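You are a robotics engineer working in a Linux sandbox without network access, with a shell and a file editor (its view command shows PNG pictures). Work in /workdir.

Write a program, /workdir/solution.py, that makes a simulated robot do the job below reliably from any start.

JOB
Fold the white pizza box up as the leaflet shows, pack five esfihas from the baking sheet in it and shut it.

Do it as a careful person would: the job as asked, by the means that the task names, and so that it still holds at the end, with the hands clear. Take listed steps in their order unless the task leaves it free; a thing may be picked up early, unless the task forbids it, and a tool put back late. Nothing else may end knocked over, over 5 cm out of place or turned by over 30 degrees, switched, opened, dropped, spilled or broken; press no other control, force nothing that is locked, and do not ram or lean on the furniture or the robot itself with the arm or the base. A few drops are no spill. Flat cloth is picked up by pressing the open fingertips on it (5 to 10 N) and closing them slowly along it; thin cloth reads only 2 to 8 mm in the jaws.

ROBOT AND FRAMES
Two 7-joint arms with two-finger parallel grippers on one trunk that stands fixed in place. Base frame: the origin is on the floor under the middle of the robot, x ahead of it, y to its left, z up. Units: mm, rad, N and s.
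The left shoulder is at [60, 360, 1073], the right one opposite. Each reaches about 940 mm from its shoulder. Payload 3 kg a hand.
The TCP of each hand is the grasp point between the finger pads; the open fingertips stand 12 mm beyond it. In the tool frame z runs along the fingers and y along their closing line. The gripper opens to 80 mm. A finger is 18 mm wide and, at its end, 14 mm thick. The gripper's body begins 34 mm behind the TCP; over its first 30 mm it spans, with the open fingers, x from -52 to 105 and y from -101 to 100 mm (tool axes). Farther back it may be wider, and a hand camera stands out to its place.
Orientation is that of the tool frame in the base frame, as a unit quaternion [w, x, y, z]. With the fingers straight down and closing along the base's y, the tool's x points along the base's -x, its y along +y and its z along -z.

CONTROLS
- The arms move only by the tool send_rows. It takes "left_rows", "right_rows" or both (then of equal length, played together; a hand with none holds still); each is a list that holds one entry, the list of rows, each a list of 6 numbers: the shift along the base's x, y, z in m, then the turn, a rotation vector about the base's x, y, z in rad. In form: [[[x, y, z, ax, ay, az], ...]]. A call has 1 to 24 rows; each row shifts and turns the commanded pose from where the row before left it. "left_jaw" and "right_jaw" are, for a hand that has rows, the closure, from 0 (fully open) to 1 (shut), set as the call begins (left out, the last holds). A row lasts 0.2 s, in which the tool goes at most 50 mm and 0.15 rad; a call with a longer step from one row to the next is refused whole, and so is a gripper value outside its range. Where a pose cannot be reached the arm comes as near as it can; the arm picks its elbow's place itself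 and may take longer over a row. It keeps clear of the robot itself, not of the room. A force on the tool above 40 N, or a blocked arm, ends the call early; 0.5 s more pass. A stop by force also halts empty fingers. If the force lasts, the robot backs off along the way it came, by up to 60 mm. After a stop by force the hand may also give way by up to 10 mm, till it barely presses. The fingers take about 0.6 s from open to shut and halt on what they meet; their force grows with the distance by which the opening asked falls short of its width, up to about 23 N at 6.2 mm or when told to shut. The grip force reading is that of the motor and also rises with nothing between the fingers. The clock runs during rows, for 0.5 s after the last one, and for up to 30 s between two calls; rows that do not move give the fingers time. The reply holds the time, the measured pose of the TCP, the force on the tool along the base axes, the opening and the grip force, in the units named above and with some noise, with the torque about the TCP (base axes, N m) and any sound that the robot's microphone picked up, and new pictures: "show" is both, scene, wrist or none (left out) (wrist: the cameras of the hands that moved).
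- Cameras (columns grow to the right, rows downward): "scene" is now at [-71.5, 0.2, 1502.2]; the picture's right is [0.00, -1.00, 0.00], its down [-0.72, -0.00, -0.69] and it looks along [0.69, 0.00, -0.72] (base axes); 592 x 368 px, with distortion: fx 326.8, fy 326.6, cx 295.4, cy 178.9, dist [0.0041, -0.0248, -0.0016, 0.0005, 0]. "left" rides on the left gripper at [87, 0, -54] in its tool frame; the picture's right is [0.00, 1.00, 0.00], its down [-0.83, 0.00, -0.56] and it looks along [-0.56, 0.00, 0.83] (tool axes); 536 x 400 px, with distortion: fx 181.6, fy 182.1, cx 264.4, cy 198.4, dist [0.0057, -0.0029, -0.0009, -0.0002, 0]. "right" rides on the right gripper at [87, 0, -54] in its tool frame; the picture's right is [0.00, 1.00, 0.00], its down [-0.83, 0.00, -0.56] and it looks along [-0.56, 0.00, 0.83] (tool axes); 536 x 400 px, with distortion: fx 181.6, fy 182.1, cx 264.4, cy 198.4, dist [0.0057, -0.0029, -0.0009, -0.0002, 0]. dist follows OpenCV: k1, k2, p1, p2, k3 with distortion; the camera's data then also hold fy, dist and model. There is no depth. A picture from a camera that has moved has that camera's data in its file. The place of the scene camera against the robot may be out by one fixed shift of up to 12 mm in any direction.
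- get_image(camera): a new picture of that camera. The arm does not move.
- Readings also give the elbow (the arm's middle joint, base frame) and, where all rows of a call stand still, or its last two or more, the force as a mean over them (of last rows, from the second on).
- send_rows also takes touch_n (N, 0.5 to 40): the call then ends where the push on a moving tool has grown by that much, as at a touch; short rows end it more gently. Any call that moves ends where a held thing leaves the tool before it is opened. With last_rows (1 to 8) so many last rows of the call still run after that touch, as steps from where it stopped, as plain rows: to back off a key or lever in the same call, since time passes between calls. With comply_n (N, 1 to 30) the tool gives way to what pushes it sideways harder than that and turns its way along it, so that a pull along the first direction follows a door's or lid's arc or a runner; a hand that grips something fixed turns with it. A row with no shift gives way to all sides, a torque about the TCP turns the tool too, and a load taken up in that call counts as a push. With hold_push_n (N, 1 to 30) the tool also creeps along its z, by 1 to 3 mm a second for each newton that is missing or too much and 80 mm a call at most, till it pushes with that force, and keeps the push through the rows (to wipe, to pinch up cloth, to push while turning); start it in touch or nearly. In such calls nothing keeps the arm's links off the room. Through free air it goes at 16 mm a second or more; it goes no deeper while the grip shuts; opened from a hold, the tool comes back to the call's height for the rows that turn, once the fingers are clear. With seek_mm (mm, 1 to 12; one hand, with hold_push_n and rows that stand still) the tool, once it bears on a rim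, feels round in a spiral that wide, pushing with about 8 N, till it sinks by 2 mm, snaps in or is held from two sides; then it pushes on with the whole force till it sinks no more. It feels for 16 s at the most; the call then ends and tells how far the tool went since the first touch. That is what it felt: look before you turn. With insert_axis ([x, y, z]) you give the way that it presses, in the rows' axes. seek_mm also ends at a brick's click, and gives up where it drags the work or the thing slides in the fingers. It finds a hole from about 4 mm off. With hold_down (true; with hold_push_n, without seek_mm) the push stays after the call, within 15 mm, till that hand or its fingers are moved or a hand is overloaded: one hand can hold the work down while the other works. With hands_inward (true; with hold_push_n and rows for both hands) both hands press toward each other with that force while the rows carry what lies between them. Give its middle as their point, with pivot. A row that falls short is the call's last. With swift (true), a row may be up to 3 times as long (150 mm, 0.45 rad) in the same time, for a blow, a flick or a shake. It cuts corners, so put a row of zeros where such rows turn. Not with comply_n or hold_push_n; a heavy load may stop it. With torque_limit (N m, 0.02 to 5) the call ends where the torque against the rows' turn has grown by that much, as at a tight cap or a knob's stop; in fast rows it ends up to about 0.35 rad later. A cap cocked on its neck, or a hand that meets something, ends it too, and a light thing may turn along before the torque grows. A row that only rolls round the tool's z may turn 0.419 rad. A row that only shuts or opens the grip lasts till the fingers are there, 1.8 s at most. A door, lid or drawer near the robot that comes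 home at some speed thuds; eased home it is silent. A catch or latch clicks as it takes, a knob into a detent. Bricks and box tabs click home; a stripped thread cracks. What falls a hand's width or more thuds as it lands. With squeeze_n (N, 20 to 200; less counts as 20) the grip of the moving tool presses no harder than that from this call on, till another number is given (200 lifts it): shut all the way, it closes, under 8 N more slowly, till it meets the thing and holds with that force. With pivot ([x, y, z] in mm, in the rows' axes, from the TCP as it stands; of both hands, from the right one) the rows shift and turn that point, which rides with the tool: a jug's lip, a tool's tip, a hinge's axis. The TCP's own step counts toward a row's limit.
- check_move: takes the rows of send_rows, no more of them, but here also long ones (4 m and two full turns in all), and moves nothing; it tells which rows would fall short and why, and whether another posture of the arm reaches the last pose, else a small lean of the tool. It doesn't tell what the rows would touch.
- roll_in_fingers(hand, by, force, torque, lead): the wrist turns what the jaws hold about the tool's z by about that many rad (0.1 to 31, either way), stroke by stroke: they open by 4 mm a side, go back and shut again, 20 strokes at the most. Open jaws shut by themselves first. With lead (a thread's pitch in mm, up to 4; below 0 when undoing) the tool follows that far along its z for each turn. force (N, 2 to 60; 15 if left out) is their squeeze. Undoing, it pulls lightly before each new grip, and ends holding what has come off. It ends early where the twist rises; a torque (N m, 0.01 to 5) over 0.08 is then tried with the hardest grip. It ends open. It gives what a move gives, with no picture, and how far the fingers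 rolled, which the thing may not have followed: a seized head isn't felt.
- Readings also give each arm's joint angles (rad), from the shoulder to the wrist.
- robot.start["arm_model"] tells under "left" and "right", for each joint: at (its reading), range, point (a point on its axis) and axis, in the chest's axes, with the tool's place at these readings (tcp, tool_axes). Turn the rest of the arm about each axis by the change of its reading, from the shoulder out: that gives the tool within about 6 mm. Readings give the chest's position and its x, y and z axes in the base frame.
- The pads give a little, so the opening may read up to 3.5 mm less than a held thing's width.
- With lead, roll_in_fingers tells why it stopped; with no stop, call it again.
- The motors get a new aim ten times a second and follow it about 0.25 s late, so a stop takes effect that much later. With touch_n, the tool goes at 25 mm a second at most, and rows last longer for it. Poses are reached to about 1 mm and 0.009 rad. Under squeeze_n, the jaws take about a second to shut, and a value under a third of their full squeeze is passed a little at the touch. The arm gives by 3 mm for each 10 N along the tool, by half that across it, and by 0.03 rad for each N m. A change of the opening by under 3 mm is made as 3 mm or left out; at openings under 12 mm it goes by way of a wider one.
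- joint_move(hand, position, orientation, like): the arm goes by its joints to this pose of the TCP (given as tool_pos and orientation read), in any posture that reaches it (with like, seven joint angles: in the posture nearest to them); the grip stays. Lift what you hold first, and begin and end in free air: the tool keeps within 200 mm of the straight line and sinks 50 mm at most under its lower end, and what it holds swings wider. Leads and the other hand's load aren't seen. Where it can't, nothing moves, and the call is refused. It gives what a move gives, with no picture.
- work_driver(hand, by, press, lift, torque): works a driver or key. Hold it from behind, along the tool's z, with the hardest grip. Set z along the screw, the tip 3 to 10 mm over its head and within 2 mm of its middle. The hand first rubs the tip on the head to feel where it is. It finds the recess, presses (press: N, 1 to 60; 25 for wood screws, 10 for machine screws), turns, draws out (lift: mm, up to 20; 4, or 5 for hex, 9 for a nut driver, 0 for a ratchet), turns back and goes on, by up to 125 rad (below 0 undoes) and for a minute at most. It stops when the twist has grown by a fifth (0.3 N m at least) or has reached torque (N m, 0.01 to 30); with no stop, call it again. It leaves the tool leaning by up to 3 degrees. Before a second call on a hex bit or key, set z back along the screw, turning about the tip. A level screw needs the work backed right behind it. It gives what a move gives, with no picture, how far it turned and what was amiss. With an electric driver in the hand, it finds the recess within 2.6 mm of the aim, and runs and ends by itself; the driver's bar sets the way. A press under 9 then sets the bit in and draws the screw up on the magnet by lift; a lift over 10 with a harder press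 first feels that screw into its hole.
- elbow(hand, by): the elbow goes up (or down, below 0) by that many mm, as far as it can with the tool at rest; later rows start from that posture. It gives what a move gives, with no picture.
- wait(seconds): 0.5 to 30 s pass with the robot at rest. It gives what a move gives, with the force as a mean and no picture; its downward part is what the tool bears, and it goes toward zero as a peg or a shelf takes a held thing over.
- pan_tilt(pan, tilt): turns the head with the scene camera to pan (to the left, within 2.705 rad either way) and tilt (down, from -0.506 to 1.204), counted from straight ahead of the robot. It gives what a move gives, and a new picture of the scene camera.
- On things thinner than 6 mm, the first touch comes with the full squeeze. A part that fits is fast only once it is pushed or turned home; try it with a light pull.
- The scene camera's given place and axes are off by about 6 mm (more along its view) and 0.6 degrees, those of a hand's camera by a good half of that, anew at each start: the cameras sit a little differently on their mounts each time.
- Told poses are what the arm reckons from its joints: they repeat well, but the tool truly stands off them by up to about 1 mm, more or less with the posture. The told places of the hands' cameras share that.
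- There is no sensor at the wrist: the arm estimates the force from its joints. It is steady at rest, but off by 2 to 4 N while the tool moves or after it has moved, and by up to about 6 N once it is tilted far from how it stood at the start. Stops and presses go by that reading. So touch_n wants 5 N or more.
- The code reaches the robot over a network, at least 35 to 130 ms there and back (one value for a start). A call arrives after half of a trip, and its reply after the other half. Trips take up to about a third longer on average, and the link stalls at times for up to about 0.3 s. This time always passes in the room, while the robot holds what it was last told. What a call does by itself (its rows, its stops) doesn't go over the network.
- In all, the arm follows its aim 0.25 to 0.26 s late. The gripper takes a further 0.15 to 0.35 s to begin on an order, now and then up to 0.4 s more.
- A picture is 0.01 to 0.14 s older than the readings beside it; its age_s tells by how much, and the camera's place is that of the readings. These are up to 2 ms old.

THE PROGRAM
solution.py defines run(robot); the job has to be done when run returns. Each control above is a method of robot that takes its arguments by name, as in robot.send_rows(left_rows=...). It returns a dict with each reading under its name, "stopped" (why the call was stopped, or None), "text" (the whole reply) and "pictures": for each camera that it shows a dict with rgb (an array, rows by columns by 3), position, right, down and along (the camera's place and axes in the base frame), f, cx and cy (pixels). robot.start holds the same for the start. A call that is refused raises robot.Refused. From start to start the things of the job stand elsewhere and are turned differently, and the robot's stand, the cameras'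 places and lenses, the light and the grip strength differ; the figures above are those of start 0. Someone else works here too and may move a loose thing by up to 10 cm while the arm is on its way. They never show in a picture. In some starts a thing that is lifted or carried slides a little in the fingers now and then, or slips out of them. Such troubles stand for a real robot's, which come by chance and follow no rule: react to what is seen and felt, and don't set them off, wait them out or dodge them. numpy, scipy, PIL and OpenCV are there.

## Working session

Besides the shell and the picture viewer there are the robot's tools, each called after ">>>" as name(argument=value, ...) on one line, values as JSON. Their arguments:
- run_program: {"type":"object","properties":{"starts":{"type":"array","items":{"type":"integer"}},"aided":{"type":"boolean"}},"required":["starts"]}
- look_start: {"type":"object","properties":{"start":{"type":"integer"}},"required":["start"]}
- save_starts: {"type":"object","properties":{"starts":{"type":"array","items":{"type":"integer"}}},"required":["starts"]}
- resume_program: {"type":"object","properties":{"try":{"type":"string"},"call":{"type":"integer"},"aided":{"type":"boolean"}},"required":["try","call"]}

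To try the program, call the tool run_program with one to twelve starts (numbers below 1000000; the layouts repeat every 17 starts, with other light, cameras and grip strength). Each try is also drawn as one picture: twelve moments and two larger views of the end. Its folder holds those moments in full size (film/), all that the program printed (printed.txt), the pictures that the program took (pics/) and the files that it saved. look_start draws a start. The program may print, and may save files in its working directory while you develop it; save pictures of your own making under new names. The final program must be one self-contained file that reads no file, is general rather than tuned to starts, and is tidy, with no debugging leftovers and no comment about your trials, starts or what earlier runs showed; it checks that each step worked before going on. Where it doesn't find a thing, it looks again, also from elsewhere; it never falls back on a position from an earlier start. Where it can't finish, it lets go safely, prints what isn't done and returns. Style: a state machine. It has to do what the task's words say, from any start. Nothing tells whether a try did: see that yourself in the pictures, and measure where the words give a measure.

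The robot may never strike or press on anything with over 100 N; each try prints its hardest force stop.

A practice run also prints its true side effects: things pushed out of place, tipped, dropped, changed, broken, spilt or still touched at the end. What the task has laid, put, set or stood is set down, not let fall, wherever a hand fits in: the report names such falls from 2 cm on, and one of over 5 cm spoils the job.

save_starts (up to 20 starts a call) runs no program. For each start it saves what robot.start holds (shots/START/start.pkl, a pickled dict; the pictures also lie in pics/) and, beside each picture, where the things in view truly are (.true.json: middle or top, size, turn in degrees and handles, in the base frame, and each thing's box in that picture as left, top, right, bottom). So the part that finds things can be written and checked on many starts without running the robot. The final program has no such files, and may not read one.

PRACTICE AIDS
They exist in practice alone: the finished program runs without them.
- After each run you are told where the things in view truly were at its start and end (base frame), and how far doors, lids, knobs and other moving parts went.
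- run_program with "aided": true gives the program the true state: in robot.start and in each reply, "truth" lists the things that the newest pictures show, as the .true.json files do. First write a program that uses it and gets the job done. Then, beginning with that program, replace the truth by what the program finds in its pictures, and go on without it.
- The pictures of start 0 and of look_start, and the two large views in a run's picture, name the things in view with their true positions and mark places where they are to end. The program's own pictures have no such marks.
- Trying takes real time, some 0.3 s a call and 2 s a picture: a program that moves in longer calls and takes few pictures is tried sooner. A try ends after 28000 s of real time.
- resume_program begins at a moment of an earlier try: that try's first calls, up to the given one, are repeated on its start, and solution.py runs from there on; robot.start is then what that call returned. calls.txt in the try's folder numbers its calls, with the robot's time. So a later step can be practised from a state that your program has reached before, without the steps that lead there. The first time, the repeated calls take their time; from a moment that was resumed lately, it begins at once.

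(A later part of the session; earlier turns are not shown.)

View /workdir/tmp/m.png

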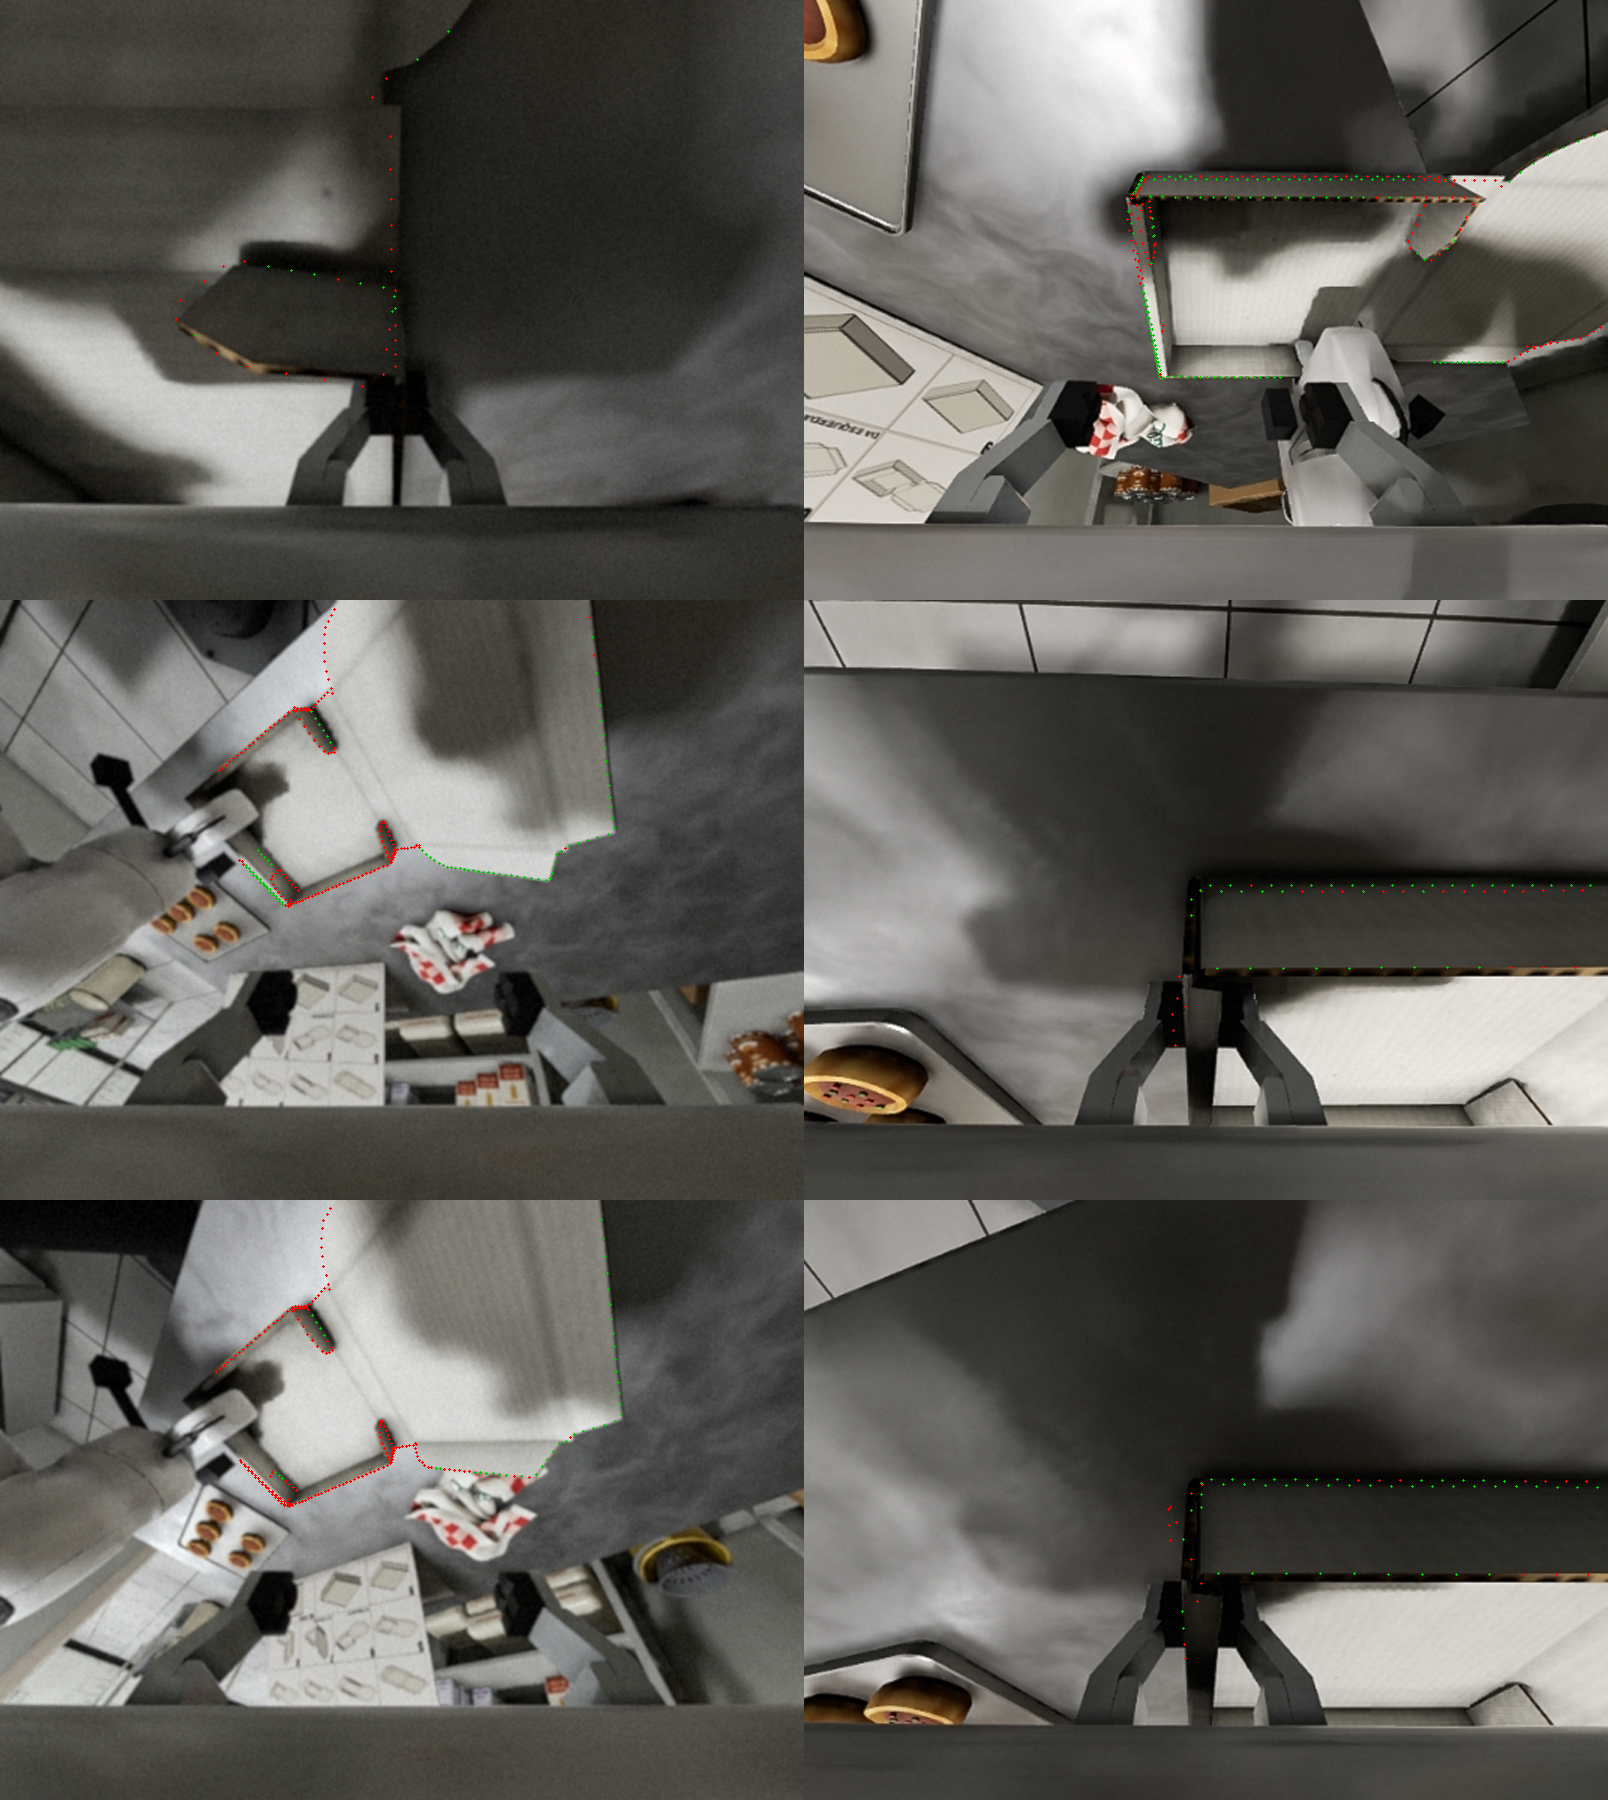

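```bash
cd /workdir && wc -l src/* && cat build.sh && cat src/a_geom.py src/b_model.py
```

```text
   90 src/a_geom.py
  134 src/b_model.py
  349 src/c_vision.py
  143 src/d_arms.py
  772 src/e_job.py
   87 src/z_dev.py
 1575 total
#!/bin/bash
# ./build.sh final | ./build.sh dev [STOP|-] [state.pkl]
cd /workdir; cat src/[a-e]_*.py > solution.py
if [ "$1" = dev ]; then cat src/z_dev.py >> solution.py
python3 - "$2" "$3" >> solution.py <<'P'
import sys
print('STOP=%r'%sys.argv[1]); print('RESUME=%r'%(open(sys.argv[2],'rb').read() if sys.argv[2] else None))
P
fi; python3 -c "import ast;ast.parse(open('/workdir/solution.py').read())" && wc -l solution.py
"""Fold the pizza box as the leaflet shows, pack the esfihas in it and shut it.

Lengths are in mm, angles in degrees, forces in N. The box's frame lies under the middle of its
base, with y towards the lid and x towards the side that is far from the robot.
"""
from collections import Counter

import cv2
import numpy as np
from scipy.spatial.transform import Rotation

# ---------------------------------------------------------------------------------------------
# Geometry

X, Y, Z = np.eye(3)
LEFT, RIGHT = 'left', 'right'


def vec(*values):
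    return np.array(values, float)


def sind(angle):
    return np.sin(np.radians(angle))


def cosd(angle):
    return np.cos(np.radians(angle))


def wrapped(angle):
    return (angle + 180) % 360 - 180


def turn(axis, angle):
    cross = np.array([[0, -axis[2], axis[1]], [axis[2], 0, -axis[0]], [-axis[1], axis[0], 0]])
    return np.eye(3) + sind(angle) * cross + (1 - cosd(angle)) * cross @ cross


def rotation_vector(matrix):
    return Rotation.from_matrix(matrix).as_rotvec()


def unit(vectors):
    return vectors / (np.linalg.norm(vectors, axis=-1, keepdims=True) + 1e-9)


def hand_down(camera, lean_x=0, lean_y=0):
    """A hand that points down, its camera on that heading, its top leaning to +x and +y."""
    return turn(X, -lean_y) @ turn(Y, lean_x) @ turn(Z, camera - 180) @ np.diag([-1.0, 1, -1])


class Frame:
    """A place and a set of axes in the robot's base frame."""

    def __init__(self, origin, axes):
        self.origin, self.axes = np.array(origin, float), axes

    @classmethod
    def level(cls, x, y, z, yaw):
        return cls((x, y, z), turn(Z, yaw))

    @property
    def yaw(self):
        return np.degrees(np.arctan2(self.axes[1, 0], self.axes[0, 0]))

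    def world(self, points):
        return self.origin + np.asarray(points, float) @ self.axes.T

    def local(self, points):
        return (np.asarray(points, float) - self.origin) @ self.axes

    def sub(self, point, axes=np.eye(3)):
        return Frame(self.world(point), self.axes @ axes)

    def turned(self, pivot, axis, angle):
        return self.sub(pivot, turn(axis, angle)).sub(-vec(*pivot))

    def towards(self, other, share):
        swing = Rotation.from_rotvec(share * rotation_vector(other.axes @ self.axes.T))
        return Frame(self.origin + share * (other.origin - self.origin),
                     swing.as_matrix() @ self.axes)

    def tip(self, point, axes, spot=(0, 0, 12)):
        """The hand's pose that brings `spot` of the tool (the fingertips) to a local point."""
        return Frame(self.world(point) - self.axes @ axes @ vec(*spot), self.axes @ axes)

    def shifted(self, shift):
        return Frame(self.origin + shift, self.axes)


# ---------------------------------------------------------------------------------------------
# The box: panels of card that turn about creases

CARD = 2.7
HALF_X, HALF_Y, WALL = 96.4, 101.6, 41.3
LID_HALF, LID_LENGTH, FLAP_WIDTH = 91.8, 192.1, 32


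def mirrored(outline):
    return [(-x, y) for x, y in reversed(outline)]


def symmetric(half):
    return half + mirrored(half)


def both_sides(name, parent, crease, away, outline):
    """The far panel as given and its mirror image on the near side."""
    return {
        name.format('far'): (parent.format('far'), crease, away, outline),
        name.format('near'): (parent.format('near'), (-crease[0], crease[1]),
                              (-away[0], away[1]), mirrored(outline)),
    }


# name: (parent, a point on the crease, direction away from the crease, outline when flat)
PANELS = {
    'base': (None, None, None, symmetric([(96.4, -101.6), (96.4, 101.6)])),
    **both_sides('{} side', 'base', (96.4, 0), (1, 0),
                 [(96.4, -98.3), (137.5, -98.3), (137.5, 98.3), (96.4, 98.3)]),
    **both_sides('{} front ear', '{} side', (0, -98.3), (0, -1),
                 [(99.7, -98.3), (99.7, -150.5), (125, -150.5), (135.4, -131), (135.4, -98.3)]),
    **both_sides('{} back ear', '{} side', (0, 98.3), (0, 1),
                 [(99.7, 98.3), (135.4, 98.3), (135.4, 128), (125, 147), (99.7, 147)]),
    'front wall': ('base', (0, -101.6), (0, -1), symmetric([(96.4, -142.8), (96.4, -101.6)])),
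    'wall top': ('front wall', (0, -142.8), (0, -1), symmetric([(92, -149.4), (92, -142.8)])),
    'inner wall': ('wall top', (0, -149.4), (0, -1), symmetric(
        [(35, -188), (35, -191), (71, -191), (71, -188), (92, -188), (92, -149.4)])),
    'back wall': ('base', (0, 101.6), (0, 1), symmetric([(95.5, 101.6), (95.5, 142.9)])),
    'lid': ('back wall', (0, 142.9), (0, 1), symmetric([(91.8, 142.9), (91.8, 335)])),
    **both_sides('{} wing', 'lid', (91.8, 0), (1, 0),
                 [(91.8, 148), (104, 154), (114.5, 164), (124.5, 184), (124.5, 316), (91.8, 328.5)]),
    'flap': ('lid', (0, 335), (0, 1), symmetric([(87, 335), (75, 367)])),
}
CREASES = list(PANELS)[1:]


def edge_points(outline, spacing):
    """Points along a counter-clockwise outline, and its direction at each of them."""
    points, tangents = [], []
    corners = np.array([(x, y, 0.0) for x, y in outline])
    for start, end in zip(corners, np.roll(corners, -1, axis=0)):
        count = int(np.linalg.norm(end - start) / spacing + 0.3)
        points += [start + (end - start) * (i + 0.5) / count for i in range(count)]
        tangents += [unit(end - start)] * count
    return np.array(points), np.array(tangents)


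class BoxModel:
    """Tells which edges of the box a camera sees. A state gives its pose and crease angles."""

    def __init__(self):
        self.chart = np.zeros((1200, 600), np.uint8)
        points, tangents, panels = [], [], []
        for number, (_, _, _, outline) in enumerate(PANELS.values()):
            corners = np.rint((np.array(outline) + (150, 210)) * 2).astype(np.int32)
            cv2.fillPoly(self.chart, [corners], number + 1)
            along, tangent = edge_points(outline, 7)
            points.append(along + Z * CARD / 2)
            tangents.append(tangent)
            panels += [number] * len(along)
        self.points, self.tangents = np.vstack(points), np.vstack(tangents)
        self.panel = np.array(panels)
        self.outward = np.cross(self.tangents, Z)
        self.is_crease = self.panel_at(self.points + 1.2 * self.outward) >= 0

    def panel_at(self, flat_points):
        cells = np.rint(np.clip((flat_points[..., :2] + (150, 210)) * 2, 0, (599, 1199)))
        return self.chart[cells[..., 1].astype(int), cells[..., 0].astype(int)].astype(int) - 1

    @staticmethod
    def frames(state):
        """For each panel, the frame that takes its points from the flat blank to the room."""
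        base = Frame.level(state['x'], state['y'], state['z'], state['yaw'])
        frames = {'base': base.sub((0, 0, 0), turn(X, state['pitch']) @ turn(Y, state['roll']))}
        for name in CREASES:
            parent, crease, away, _ = PANELS[name]
            frames[name] = frames[parent].turned((*crease, CARD / 2), (away[1], -away[0], 0),
                                                 state[name])
        return frames

    def placed(self, state):
        """Edge points, their tangents and their panels' normals, in the room."""
        frames = self.frames(state).values()
        origins = np.array([frame.origin for frame in frames])[self.panel]
        axes = np.array([frame.axes for frame in frames])[self.panel]
        return (origins + np.einsum('nij,nj->ni', axes, self.points),
                np.einsum('nij,nj->ni', axes, self.tangents), axes[:, :, 2])

    def first_hit(self, state, eye, rays, skip):
        """How far along each ray the nearest panel lies, but for the panels to skip."""
        nearest = np.full(len(rays), np.inf)
        for number, frame in enumerate(self.frames(state).values()):
            start, way = frame.local(eye), rays @ frame.axes
            reach = (CARD / 2 - start[2]) / (way[:, 2] + 1e-9)
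            hit = self.panel_at(start + reach[:, None] * way) == number
            nearest = np.where(hit & (reach > 0) & (skip != number),
                               np.minimum(nearest, reach), nearest)
        return nearest

    def seen(self, state, view):
        """The edge points that show as a step from card to darker, and which face they bound."""
        points, tangents, normals = self.placed(state)
        eye = view.camera().origin
        facing = np.sum(unit(eye - points) * normals, axis=1)
        face = np.sign(facing)
        points = points + normals * face[:, None] * CARD / 2
        rays, distance = unit(points - eye), np.linalg.norm(points - eye, axis=1)
        shown = (np.abs(facing) > 0.14) & view.shows(points)
        shown &= self.first_hit(state, eye, rays, self.panel) > distance - 2
        aside = np.maximum(3.5 / distance, 1.5 / view.focal[0]) * face
        beside = unit(rays + aside[:, None] * unit(np.cross(rays, tangents)))
        shown &= ~self.is_crease | np.isinf(self.first_hit(state, eye, beside, -1))
        return np.flatnonzero(shown), face[shown]

    def edges(self, placed, index, face):
        """Those points on their faces, with tangents that have the card on their left."""
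        points, tangents, normals = (values[index] for values in placed)
        return points + normals * face[:, None] * CARD / 2, tangents * face[:, None]


BOX = BoxModel()
```

```bash
cd /workdir && cat src/c_vision.py
```

```text
# ---------------------------------------------------------------------------------------------
# Pictures

BINS = 16


class View:
    """A picture, its camera, and the parts of the robot that stood in its way."""

    def __init__(self, name, picture, mounts, blockers):
        self.name, self.picture, self.mounts, self.blockers = name, picture, mounts, blockers
        self.rgb = np.asarray(picture['rgb'])
        self.size = np.array(self.rgb.shape[1::-1])
        self.told = Frame(picture['position'],
                          np.array([picture['right'], picture['down'], picture['along']]).T)
        self.focal = vec(picture['f'], picture.get('fy', picture['f']))
        self.middle = vec(picture['cx'], picture['cy'])
        self.distortion = vec(*picture.get('dist', [0] * 5))
        grey = cv2.GaussianBlur(self.rgb.astype(np.float32).mean(axis=2), (0, 0), 0.8)
        self.slope = np.dstack([cv2.Scharr(grey, -1, 1, 0), cv2.Scharr(grey, -1, 0, 1)]) / 32
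        self.level = cv2.GaussianBlur(grey, (0, 0), 2.5) + 20
        self.maps = {}

    def camera(self):
        """The camera's frame, corrected by what is known of how it sits on its mount."""
        error = [self.mounts[self.name, i] for i in range(6)]
        return self.told.sub(error[:3], turn(X, error[3]) @ turn(Y, error[4]) @ turn(Z, error[5]))

    def project(self, points):
        local = self.camera().local(points)
        depth = np.maximum(local[..., 2], 1e-3)
        x, y = np.clip(local[..., 0] / depth, -2, 2), np.clip(local[..., 1] / depth, -2, 2)
        k1, k2, p1, p2, k3 = self.distortion
        r2 = np.minimum(x * x + y * y, 4)
        radial = 1 + r2 * (k1 + r2 * (k2 + r2 * k3))
        return self.middle + self.focal * np.stack(
            [x * radial + 2 * p1 * x * y + p2 * (r2 + 2 * x * x),
             y * radial + 2 * p2 * x * y + p1 * (r2 + 2 * y * y)], axis=-1)

    def project_edges(self, points, tangents):
        """Pixels of edge points, and the direction in the picture towards their left."""
        pixels = self.project(points)
        along = unit(self.project(points + tangents) - pixels)
        return pixels, np.stack([along[..., 1], -along[..., 0]], axis=-1)

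    def detail(self, points):
        """How much points count: fully where a millimetre fills half a pixel or more."""
        return np.minimum(2 * self.focal[0] / np.linalg.norm(points - self.told.origin, axis=-1), 1)

    def inside(self, pixels):
        return np.all((pixels > 4) & (pixels < self.size - 5), axis=-1)

    def shows(self, points):
        """Which points are in the picture and not hidden by the robot."""
        shown = self.inside(self.project(points))
        eye = self.camera().origin
        rays, distance = unit(points - eye), np.linalg.norm(points - eye, axis=-1)
        for ball, radius in self.blockers:
            ahead = np.clip(rays @ (ball - eye), 0, distance)
            shown &= np.sum((ball - eye) ** 2) - ahead * (2 * rays @ (ball - eye) - ahead) > radius ** 2
        return shown

    @staticmethod
    def sample(image, pixels):
        flat = pixels.reshape(len(pixels), -1, 2).astype(np.float32)
        values = cv2.remap(image, flat, None, cv2.INTER_LINEAR, borderMode=cv2.BORDER_REPLICATE)
        return values.reshape(pixels.shape[:-1] + image.shape[2:])

    def edge_map(self, spread):
        """Edge strength (0 to 1) by direction, row and column, widened by `spread` pixels."""
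        if spread not in self.maps:
            strength = np.clip((np.linalg.norm(self.slope, axis=2) / self.level - 0.02) / 0.05, 0, 1)
            direction = np.degrees(np.arctan2(self.slope[..., 1], self.slope[..., 0]))
            disc = cv2.getStructuringElement(cv2.MORPH_ELLIPSE, (2 * spread + 1,) * 2)
            self.maps[spread] = np.array([
                cv2.dilate(strength * (np.abs(wrapped(direction - 360 * i / BINS)) < 20), disc)
                for i in range(BINS)])
        return self.maps[spread]

    def edge_score(self, points, tangents, tolerance, either_way=False):
        """Edge strength within about `tolerance` mm of each point; zero outside the picture."""
        distance = np.linalg.norm(points.reshape(-1, 3)[::7].mean(axis=0) - self.told.origin)
        strengths = self.edge_map(int(min(tolerance * self.focal[0] / distance, 8)))
        pixels, inward = self.project_edges(points, tangents)
        way = np.rint(np.arctan2(inward[..., 1], inward[..., 0]) * BINS / (2 * np.pi)).astype(int)
        column, row = np.moveaxis(np.rint(np.clip(pixels, 0, self.size - 1)).astype(int), -1, 0)
        score = strengths[way % BINS, row, column]
        if either_way:
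            score = np.maximum(score, strengths[(way + BINS // 2) % BINS, row, column])
        return score * self.inside(pixels)

    def food(self):
        """Two masks: where the picture has the colours of an esfiha, and where those of its crust."""
        colour = cv2.GaussianBlur(self.rgb.astype(np.float32), (0, 0), 0.7) + 8
        colour /= np.median((colour / colour.mean(axis=2, keepdims=True)).reshape(-1, 3), axis=0)
        red, green, blue = np.moveaxis(colour, 2, 0)
        warm = (red - blue) / (red + green + blue) > 0.14
        return np.dstack([warm, warm & (green - blue > 0.3 * (red - blue))]).astype(np.float32)

    def nearest_steps(self, pixels, inward, reach):
        """For each pixel, the offset along `inward` to the likeliest step up, and its strength."""
        offsets = np.arange(-1.5 * reach - 1, 1.5 * reach + 1.1, 0.5)
        along = inward[:, ::-1] * (1, -1)
        grid = (pixels[:, None, None] + offsets[None, :, None, None] * inward[:, None, None]
                + vec(-1.2, 0, 1.2)[None, None, :, None] * along[:, None, None])
        slope = self.sample(self.slope, grid).mean(axis=2)
        rise = np.einsum('noi,ni->no', slope, inward)
        aslant = np.abs(np.einsum('noi,ni->no', slope, along))
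        level = self.sample(self.level, grid[:, :, 1])
        strength = np.clip(((rise - aslant) / level - 0.012) / 0.06, 0, 1)[:, 1:-1]
        before, at, after = rise[:, :-2], rise[:, 1:-1], rise[:, 2:]
        strength *= (at >= before) & (at > after)
        best = np.argmax(strength * np.exp(-0.5 * (offsets[1:-1] / reach) ** 2), axis=1)
        pick = np.arange(len(best)), best
        between = 0.25 * (after - before)[pick] / np.maximum((2 * at - before - after)[pick], 1e-6)
        return offsets[1:-1][best] + np.clip(between, -0.25, 0.25), strength[pick]


def place_outline(outlines, places, tolerance, keep, either_way=False):
    """The `keep` places (x, y, z, yaw) where outlines lie best on the edges in their views."""
    scores = np.zeros(len(places))
    for yaw in np.unique(places[:, 3]):
        chosen, axes = places[:, 3] == yaw, turn(Z, yaw)
        for view, points, tangents in outlines:
            scores[chosen] += view.edge_score(places[chosen, None, :3] + points @ axes.T,
                                              tangents @ axes.T, tolerance, either_way).sum(axis=1)
    best = []
    for _ in range(keep):
        best.append(places[np.argmax(scores)])
        near = np.linalg.norm(places[:, :2] - best[-1][:2], axis=1) < 2.5 * tolerance
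        scores[near & (np.abs(wrapped(places[:, 3] - best[-1][3])) < 9)] = -1
    return best


def grid_of(*ranges):
    return np.stack(np.meshgrid(*ranges), axis=-1).reshape(-1, len(ranges))


def around(middle, reach, step):
    return middle + step * np.arange(-int(reach / step), int(reach / step) + 1)


def fit_box(state, views, doubts, reach=4.0):
    """Draws the model onto the edges in the views.

    `doubts` names what may change, with how far off it may be: entries of the state, or of the
    cameras' mounts, which are corrected in place.
    """
    state, mounts = dict(state), views[0].mounts
    homes = [state if name in state else mounts for name in doubts]
    sigma = vec(*doubts.values())
    prior = vec(*[home[name] for home, name in zip(homes, doubts)])

    def misses(values):
        for home, name, value in zip(homes, doubts, values):
            home[name] = value
        placed = BOX.placed(state)
        return np.concatenate([
            np.sum((view.project(BOX.edges(placed, *seen)[0]) - target) * inward, axis=1)
            for view, seen, target, inward, _ in matches])

    values = prior.copy()
    for width in np.geomspace(reach, 1.2, 5):
        matches = []
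        for view in views:
            seen = BOX.seen(state, view)
            if len(seen[0]):
                points, tangents = BOX.edges(BOX.placed(state), *seen)
                pixels, inward = view.project_edges(points, tangents)
                offset, strength = view.nearest_steps(pixels, inward, width)
                matches.append((view, seen, pixels + offset[:, None] * inward, inward,
                                strength * view.detail(points)))
        if not matches:
            break
        strength = np.concatenate([match[-1] for match in matches])
        miss = misses(values)
        slopes = np.array([misses(values + 0.01 * step) - miss for step in np.eye(len(values))]).T
        slopes /= 0.01
        change = np.zeros(len(values))
        for scale in np.geomspace(width, 0.4 * width, 6):
            weight = strength / (1 + ((miss + slopes @ change) / scale) ** 2) ** 2
            change = -np.linalg.solve(slopes.T * weight @ slopes + np.diag(sigma ** -2),
                                      slopes.T * weight @ miss + (values - prior) / sigma ** 2)
        values = values + change
        misses(values)
    return state


def support(state, views):
    """For each panel: how many of its edge points are in sight, and how many lie on an edge."""
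    shown, found = np.zeros((2, len(PANELS)))
    for view in views:
        index, face = BOX.seen(state, view)
        if len(index):
            points, tangents = BOX.edges(BOX.placed(state), index, face)
            offset, strength = view.nearest_steps(*view.project_edges(points, tangents), 1.0)
            on_edge = np.minimum(2 * strength, 1) * (np.abs(offset) < 1.3)
            np.add.at(shown, BOX.panel[index], view.detail(points))
            np.add.at(found, BOX.panel[index], view.detail(points) * on_edge)
    return shown, found


def merit(state, views):
    shown, found = support(state, views)
    return found.sum() - 0.35 * shown.sum()


def agreement(state, views):
    shown, found = support(state, views)
    return found.sum() / max(shown.sum(), 60)


PLACE = {'x': 20, 'y': 20, 'yaw': 8}


def search_box(state, views, reach, swing, doubts):
    """Finds the box within `reach` mm and `swing` degrees of where the state has it."""
    base = Frame.level(state['x'], state['y'], state['z'], state['yaw'])
    outlines = []
    for view in views:
        points, tangents = BOX.edges(BOX.placed(state), *BOX.seen(state, view))
        if len(points) > 10:
            outlines.append((view, base.local(points[::3]), tangents[::3] @ base.axes))
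    step = np.clip(reach / 8, 4, 12)
    places = grid_of(around(state['x'], reach, step), around(state['y'], reach, step),
                     [state['z']], around(state['yaw'], swing, step / 3))
    fits = [fit_box({**state, 'x': x, 'y': y, 'yaw': yaw}, views, doubts)
            for x, y, _, yaw in place_outline(outlines, places, 0.7 * step, 4)]
    return max(fits, key=lambda fit: merit(fit, views))


def scan_crease(state, views, name, angles):
    """The state with that crease at the angle which suits the views best."""
    return max(({**state, name: angle} for angle in (state[name], *angles)),
               key=lambda trial: merit(trial, views))


# ---------------------------------------------------------------------------------------------
# The table, the baking sheet and the esfihas

ESFIHA_RADIUS, ESFIHA_HEIGHT = 25.5, 18
SHEET_HALF, SHEET_RIM, SHEET_FLOOR = (90, 130), 10, 4


def in_the_open(view, box, points):
    """Which points neither the robot nor the box hides."""
    eye = view.camera().origin
    nearest = BOX.first_hit(box, eye, unit(points - eye), -1)
    return view.shows(points) & (nearest > np.linalg.norm(points - eye, axis=1))


def find_table_edge(views, box, height):
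    """The table's front edge, as a frame whose x points across it, over the table."""
    along = np.arange(-350, 400, 10.0)

    def score(x, yaw, tolerance):
        points = Frame.level(x, box['y'], height, yaw).world(along[:, None] * Y)
        total = 0
        for view, clear in zip(views, sights):
            on_edge = view.edge_score(points, turn(Z, yaw) @ Y, tolerance, either_way=True)
            total += np.log(0.1 + on_edge[clear].sum() / max(clear.sum(), 15))
        return total

    line = np.c_[np.full_like(along, box['x'] - 150), box['y'] + along, np.full_like(along, height)]
    sights = [view.shows(line) for view in views]
    x, yaw = max(grid_of(np.arange(box['x'] - 400, box['x'], 4), around(0, 9, 1.5)),
                 key=lambda place: score(*place, 4))
    points = Frame.level(x, box['y'], height, yaw).world(along[:, None] * Y)
    sights = [in_the_open(view, box, points) for view in views]
    places = grid_of(around(x, 8, 1), around(yaw, 1.5, 0.5))
    scores = vec(*[score(*place, 0) for place in places])
    x, yaw = np.average(places, axis=0, weights=np.exp(4 * (scores - scores.max())))
    return Frame.level(x, box['y'], height, yaw)


def find_esfihas(views, box, height, xs, ys):
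    """The middles of the esfihas that lie at about that height over the grid, clearest first."""
    cell = xs[1] - xs[0]
    points = grid_of(xs, ys, [height + 0.7 * ESFIHA_HEIGHT])
    colours, weights = np.zeros((len(ys), len(xs), 2)), np.zeros((len(ys), len(xs), 1))
    for view in views:
        steep = np.abs(unit(points - view.told.origin)[:, 2])
        weight = (in_the_open(view, box, points) * view.detail(points) ** 2 * steep ** 3)
        weight = weight.reshape(weights.shape)
        colours += weight * view.sample(view.food(), view.project(points).reshape(colours.shape))
        weights += weight
    warm, crust = np.moveaxis(colours / (weights + 1e-3), 2, 0)
    offsets = around(0, 42, cell)
    radius = np.hypot(*np.meshgrid(offsets, offsets)) / ESFIHA_RADIUS

    def share(mask, inner, outer):
        ring = ((radius >= inner) & (radius < outer)).astype(float)
        return cv2.filter2D(mask, -1, ring / ring.sum(), borderType=cv2.BORDER_CONSTANT)

    score = (share(warm, 0, 1) - share(warm, 1.2, 1.6)) * (share(crust, 0.7, 1.05) > 0.3)
    score, found = score.ravel(), []
    while score.max() > 0.42:
        middle = points[np.argmax(score)]
        found.append(vec(middle[0], middle[1], height))
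        score[np.linalg.norm(points - middle, axis=1) < 1.7 * ESFIHA_RADIUS] = 0
    return found


def centre_esfiha(view, middle):
    """Moves the middle till the outline of an esfiha there covers the colours in the picture."""
    warm = view.food()[..., 0]
    angles = np.arange(0, 360, 15)
    circle = np.c_[cosd(angles), sind(angles), 0 * angles]

    def outline(middle, radius):
        rims = np.vstack([middle + radius * circle + z * Z for z in (3, ESFIHA_HEIGHT - 3)])
        hull = cv2.convexHull(np.rint(view.project(rims) * 16).astype(np.int32))
        return cv2.fillConvexPoly(np.zeros_like(warm), hull, 1, shift=4)

    def centroid(mask):
        moments = cv2.moments(mask)
        return vec(moments['m10'], moments['m01']) / max(moments['m00'], 1)

    for _ in range(5):
        miss = (centroid(warm * outline(middle, ESFIHA_RADIUS + 4))
                - centroid(outline(middle, ESFIHA_RADIUS)))
        slopes = view.project(middle + 9 * Z + np.array([X, Y])) - view.project(middle + 9 * Z)
        middle = middle + vec(*np.clip(np.linalg.solve(slopes.T, miss), -6, 6), 0)
    return middle


def rectangle(half_x, half_y):
    return symmetric([(half_x, -half_y), (half_x, half_y)])


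def find_sheet(views, height, near):
    """The frame of the baking sheet, which lies within reach of the point `near`."""
    points, tangents = edge_points(rectangle(*SHEET_HALF), 14)
    outlines = [(view, points, tangents) for view in views]
    places = grid_of(around(near[0], 90, 6), around(near[1], 90, 6), [height + SHEET_RIM - 2],
                     np.arange(0, 180, 3.0))
    rough = place_outline(outlines, places, 5, 4, either_way=True)
    places = np.vstack([grid_of(around(x, 8, 1.5), around(y, 8, 1.5), [z], around(yaw, 3, 0.75))
                        for x, y, z, yaw in rough])
    x, y, _, yaw = place_outline(outlines, places, 1, 1, either_way=True)[0]
    return Frame.level(x, y, height, yaw)


def beyond(points, frame, half):
    """How far points lie outside (below zero: inside) a rectangle about the frame, seen from above."""
    excess = np.abs(frame.local(points)[..., :2]) - half
    return np.linalg.norm(np.maximum(excess, 0), axis=-1) + np.minimum(excess.max(axis=-1), 0)
```

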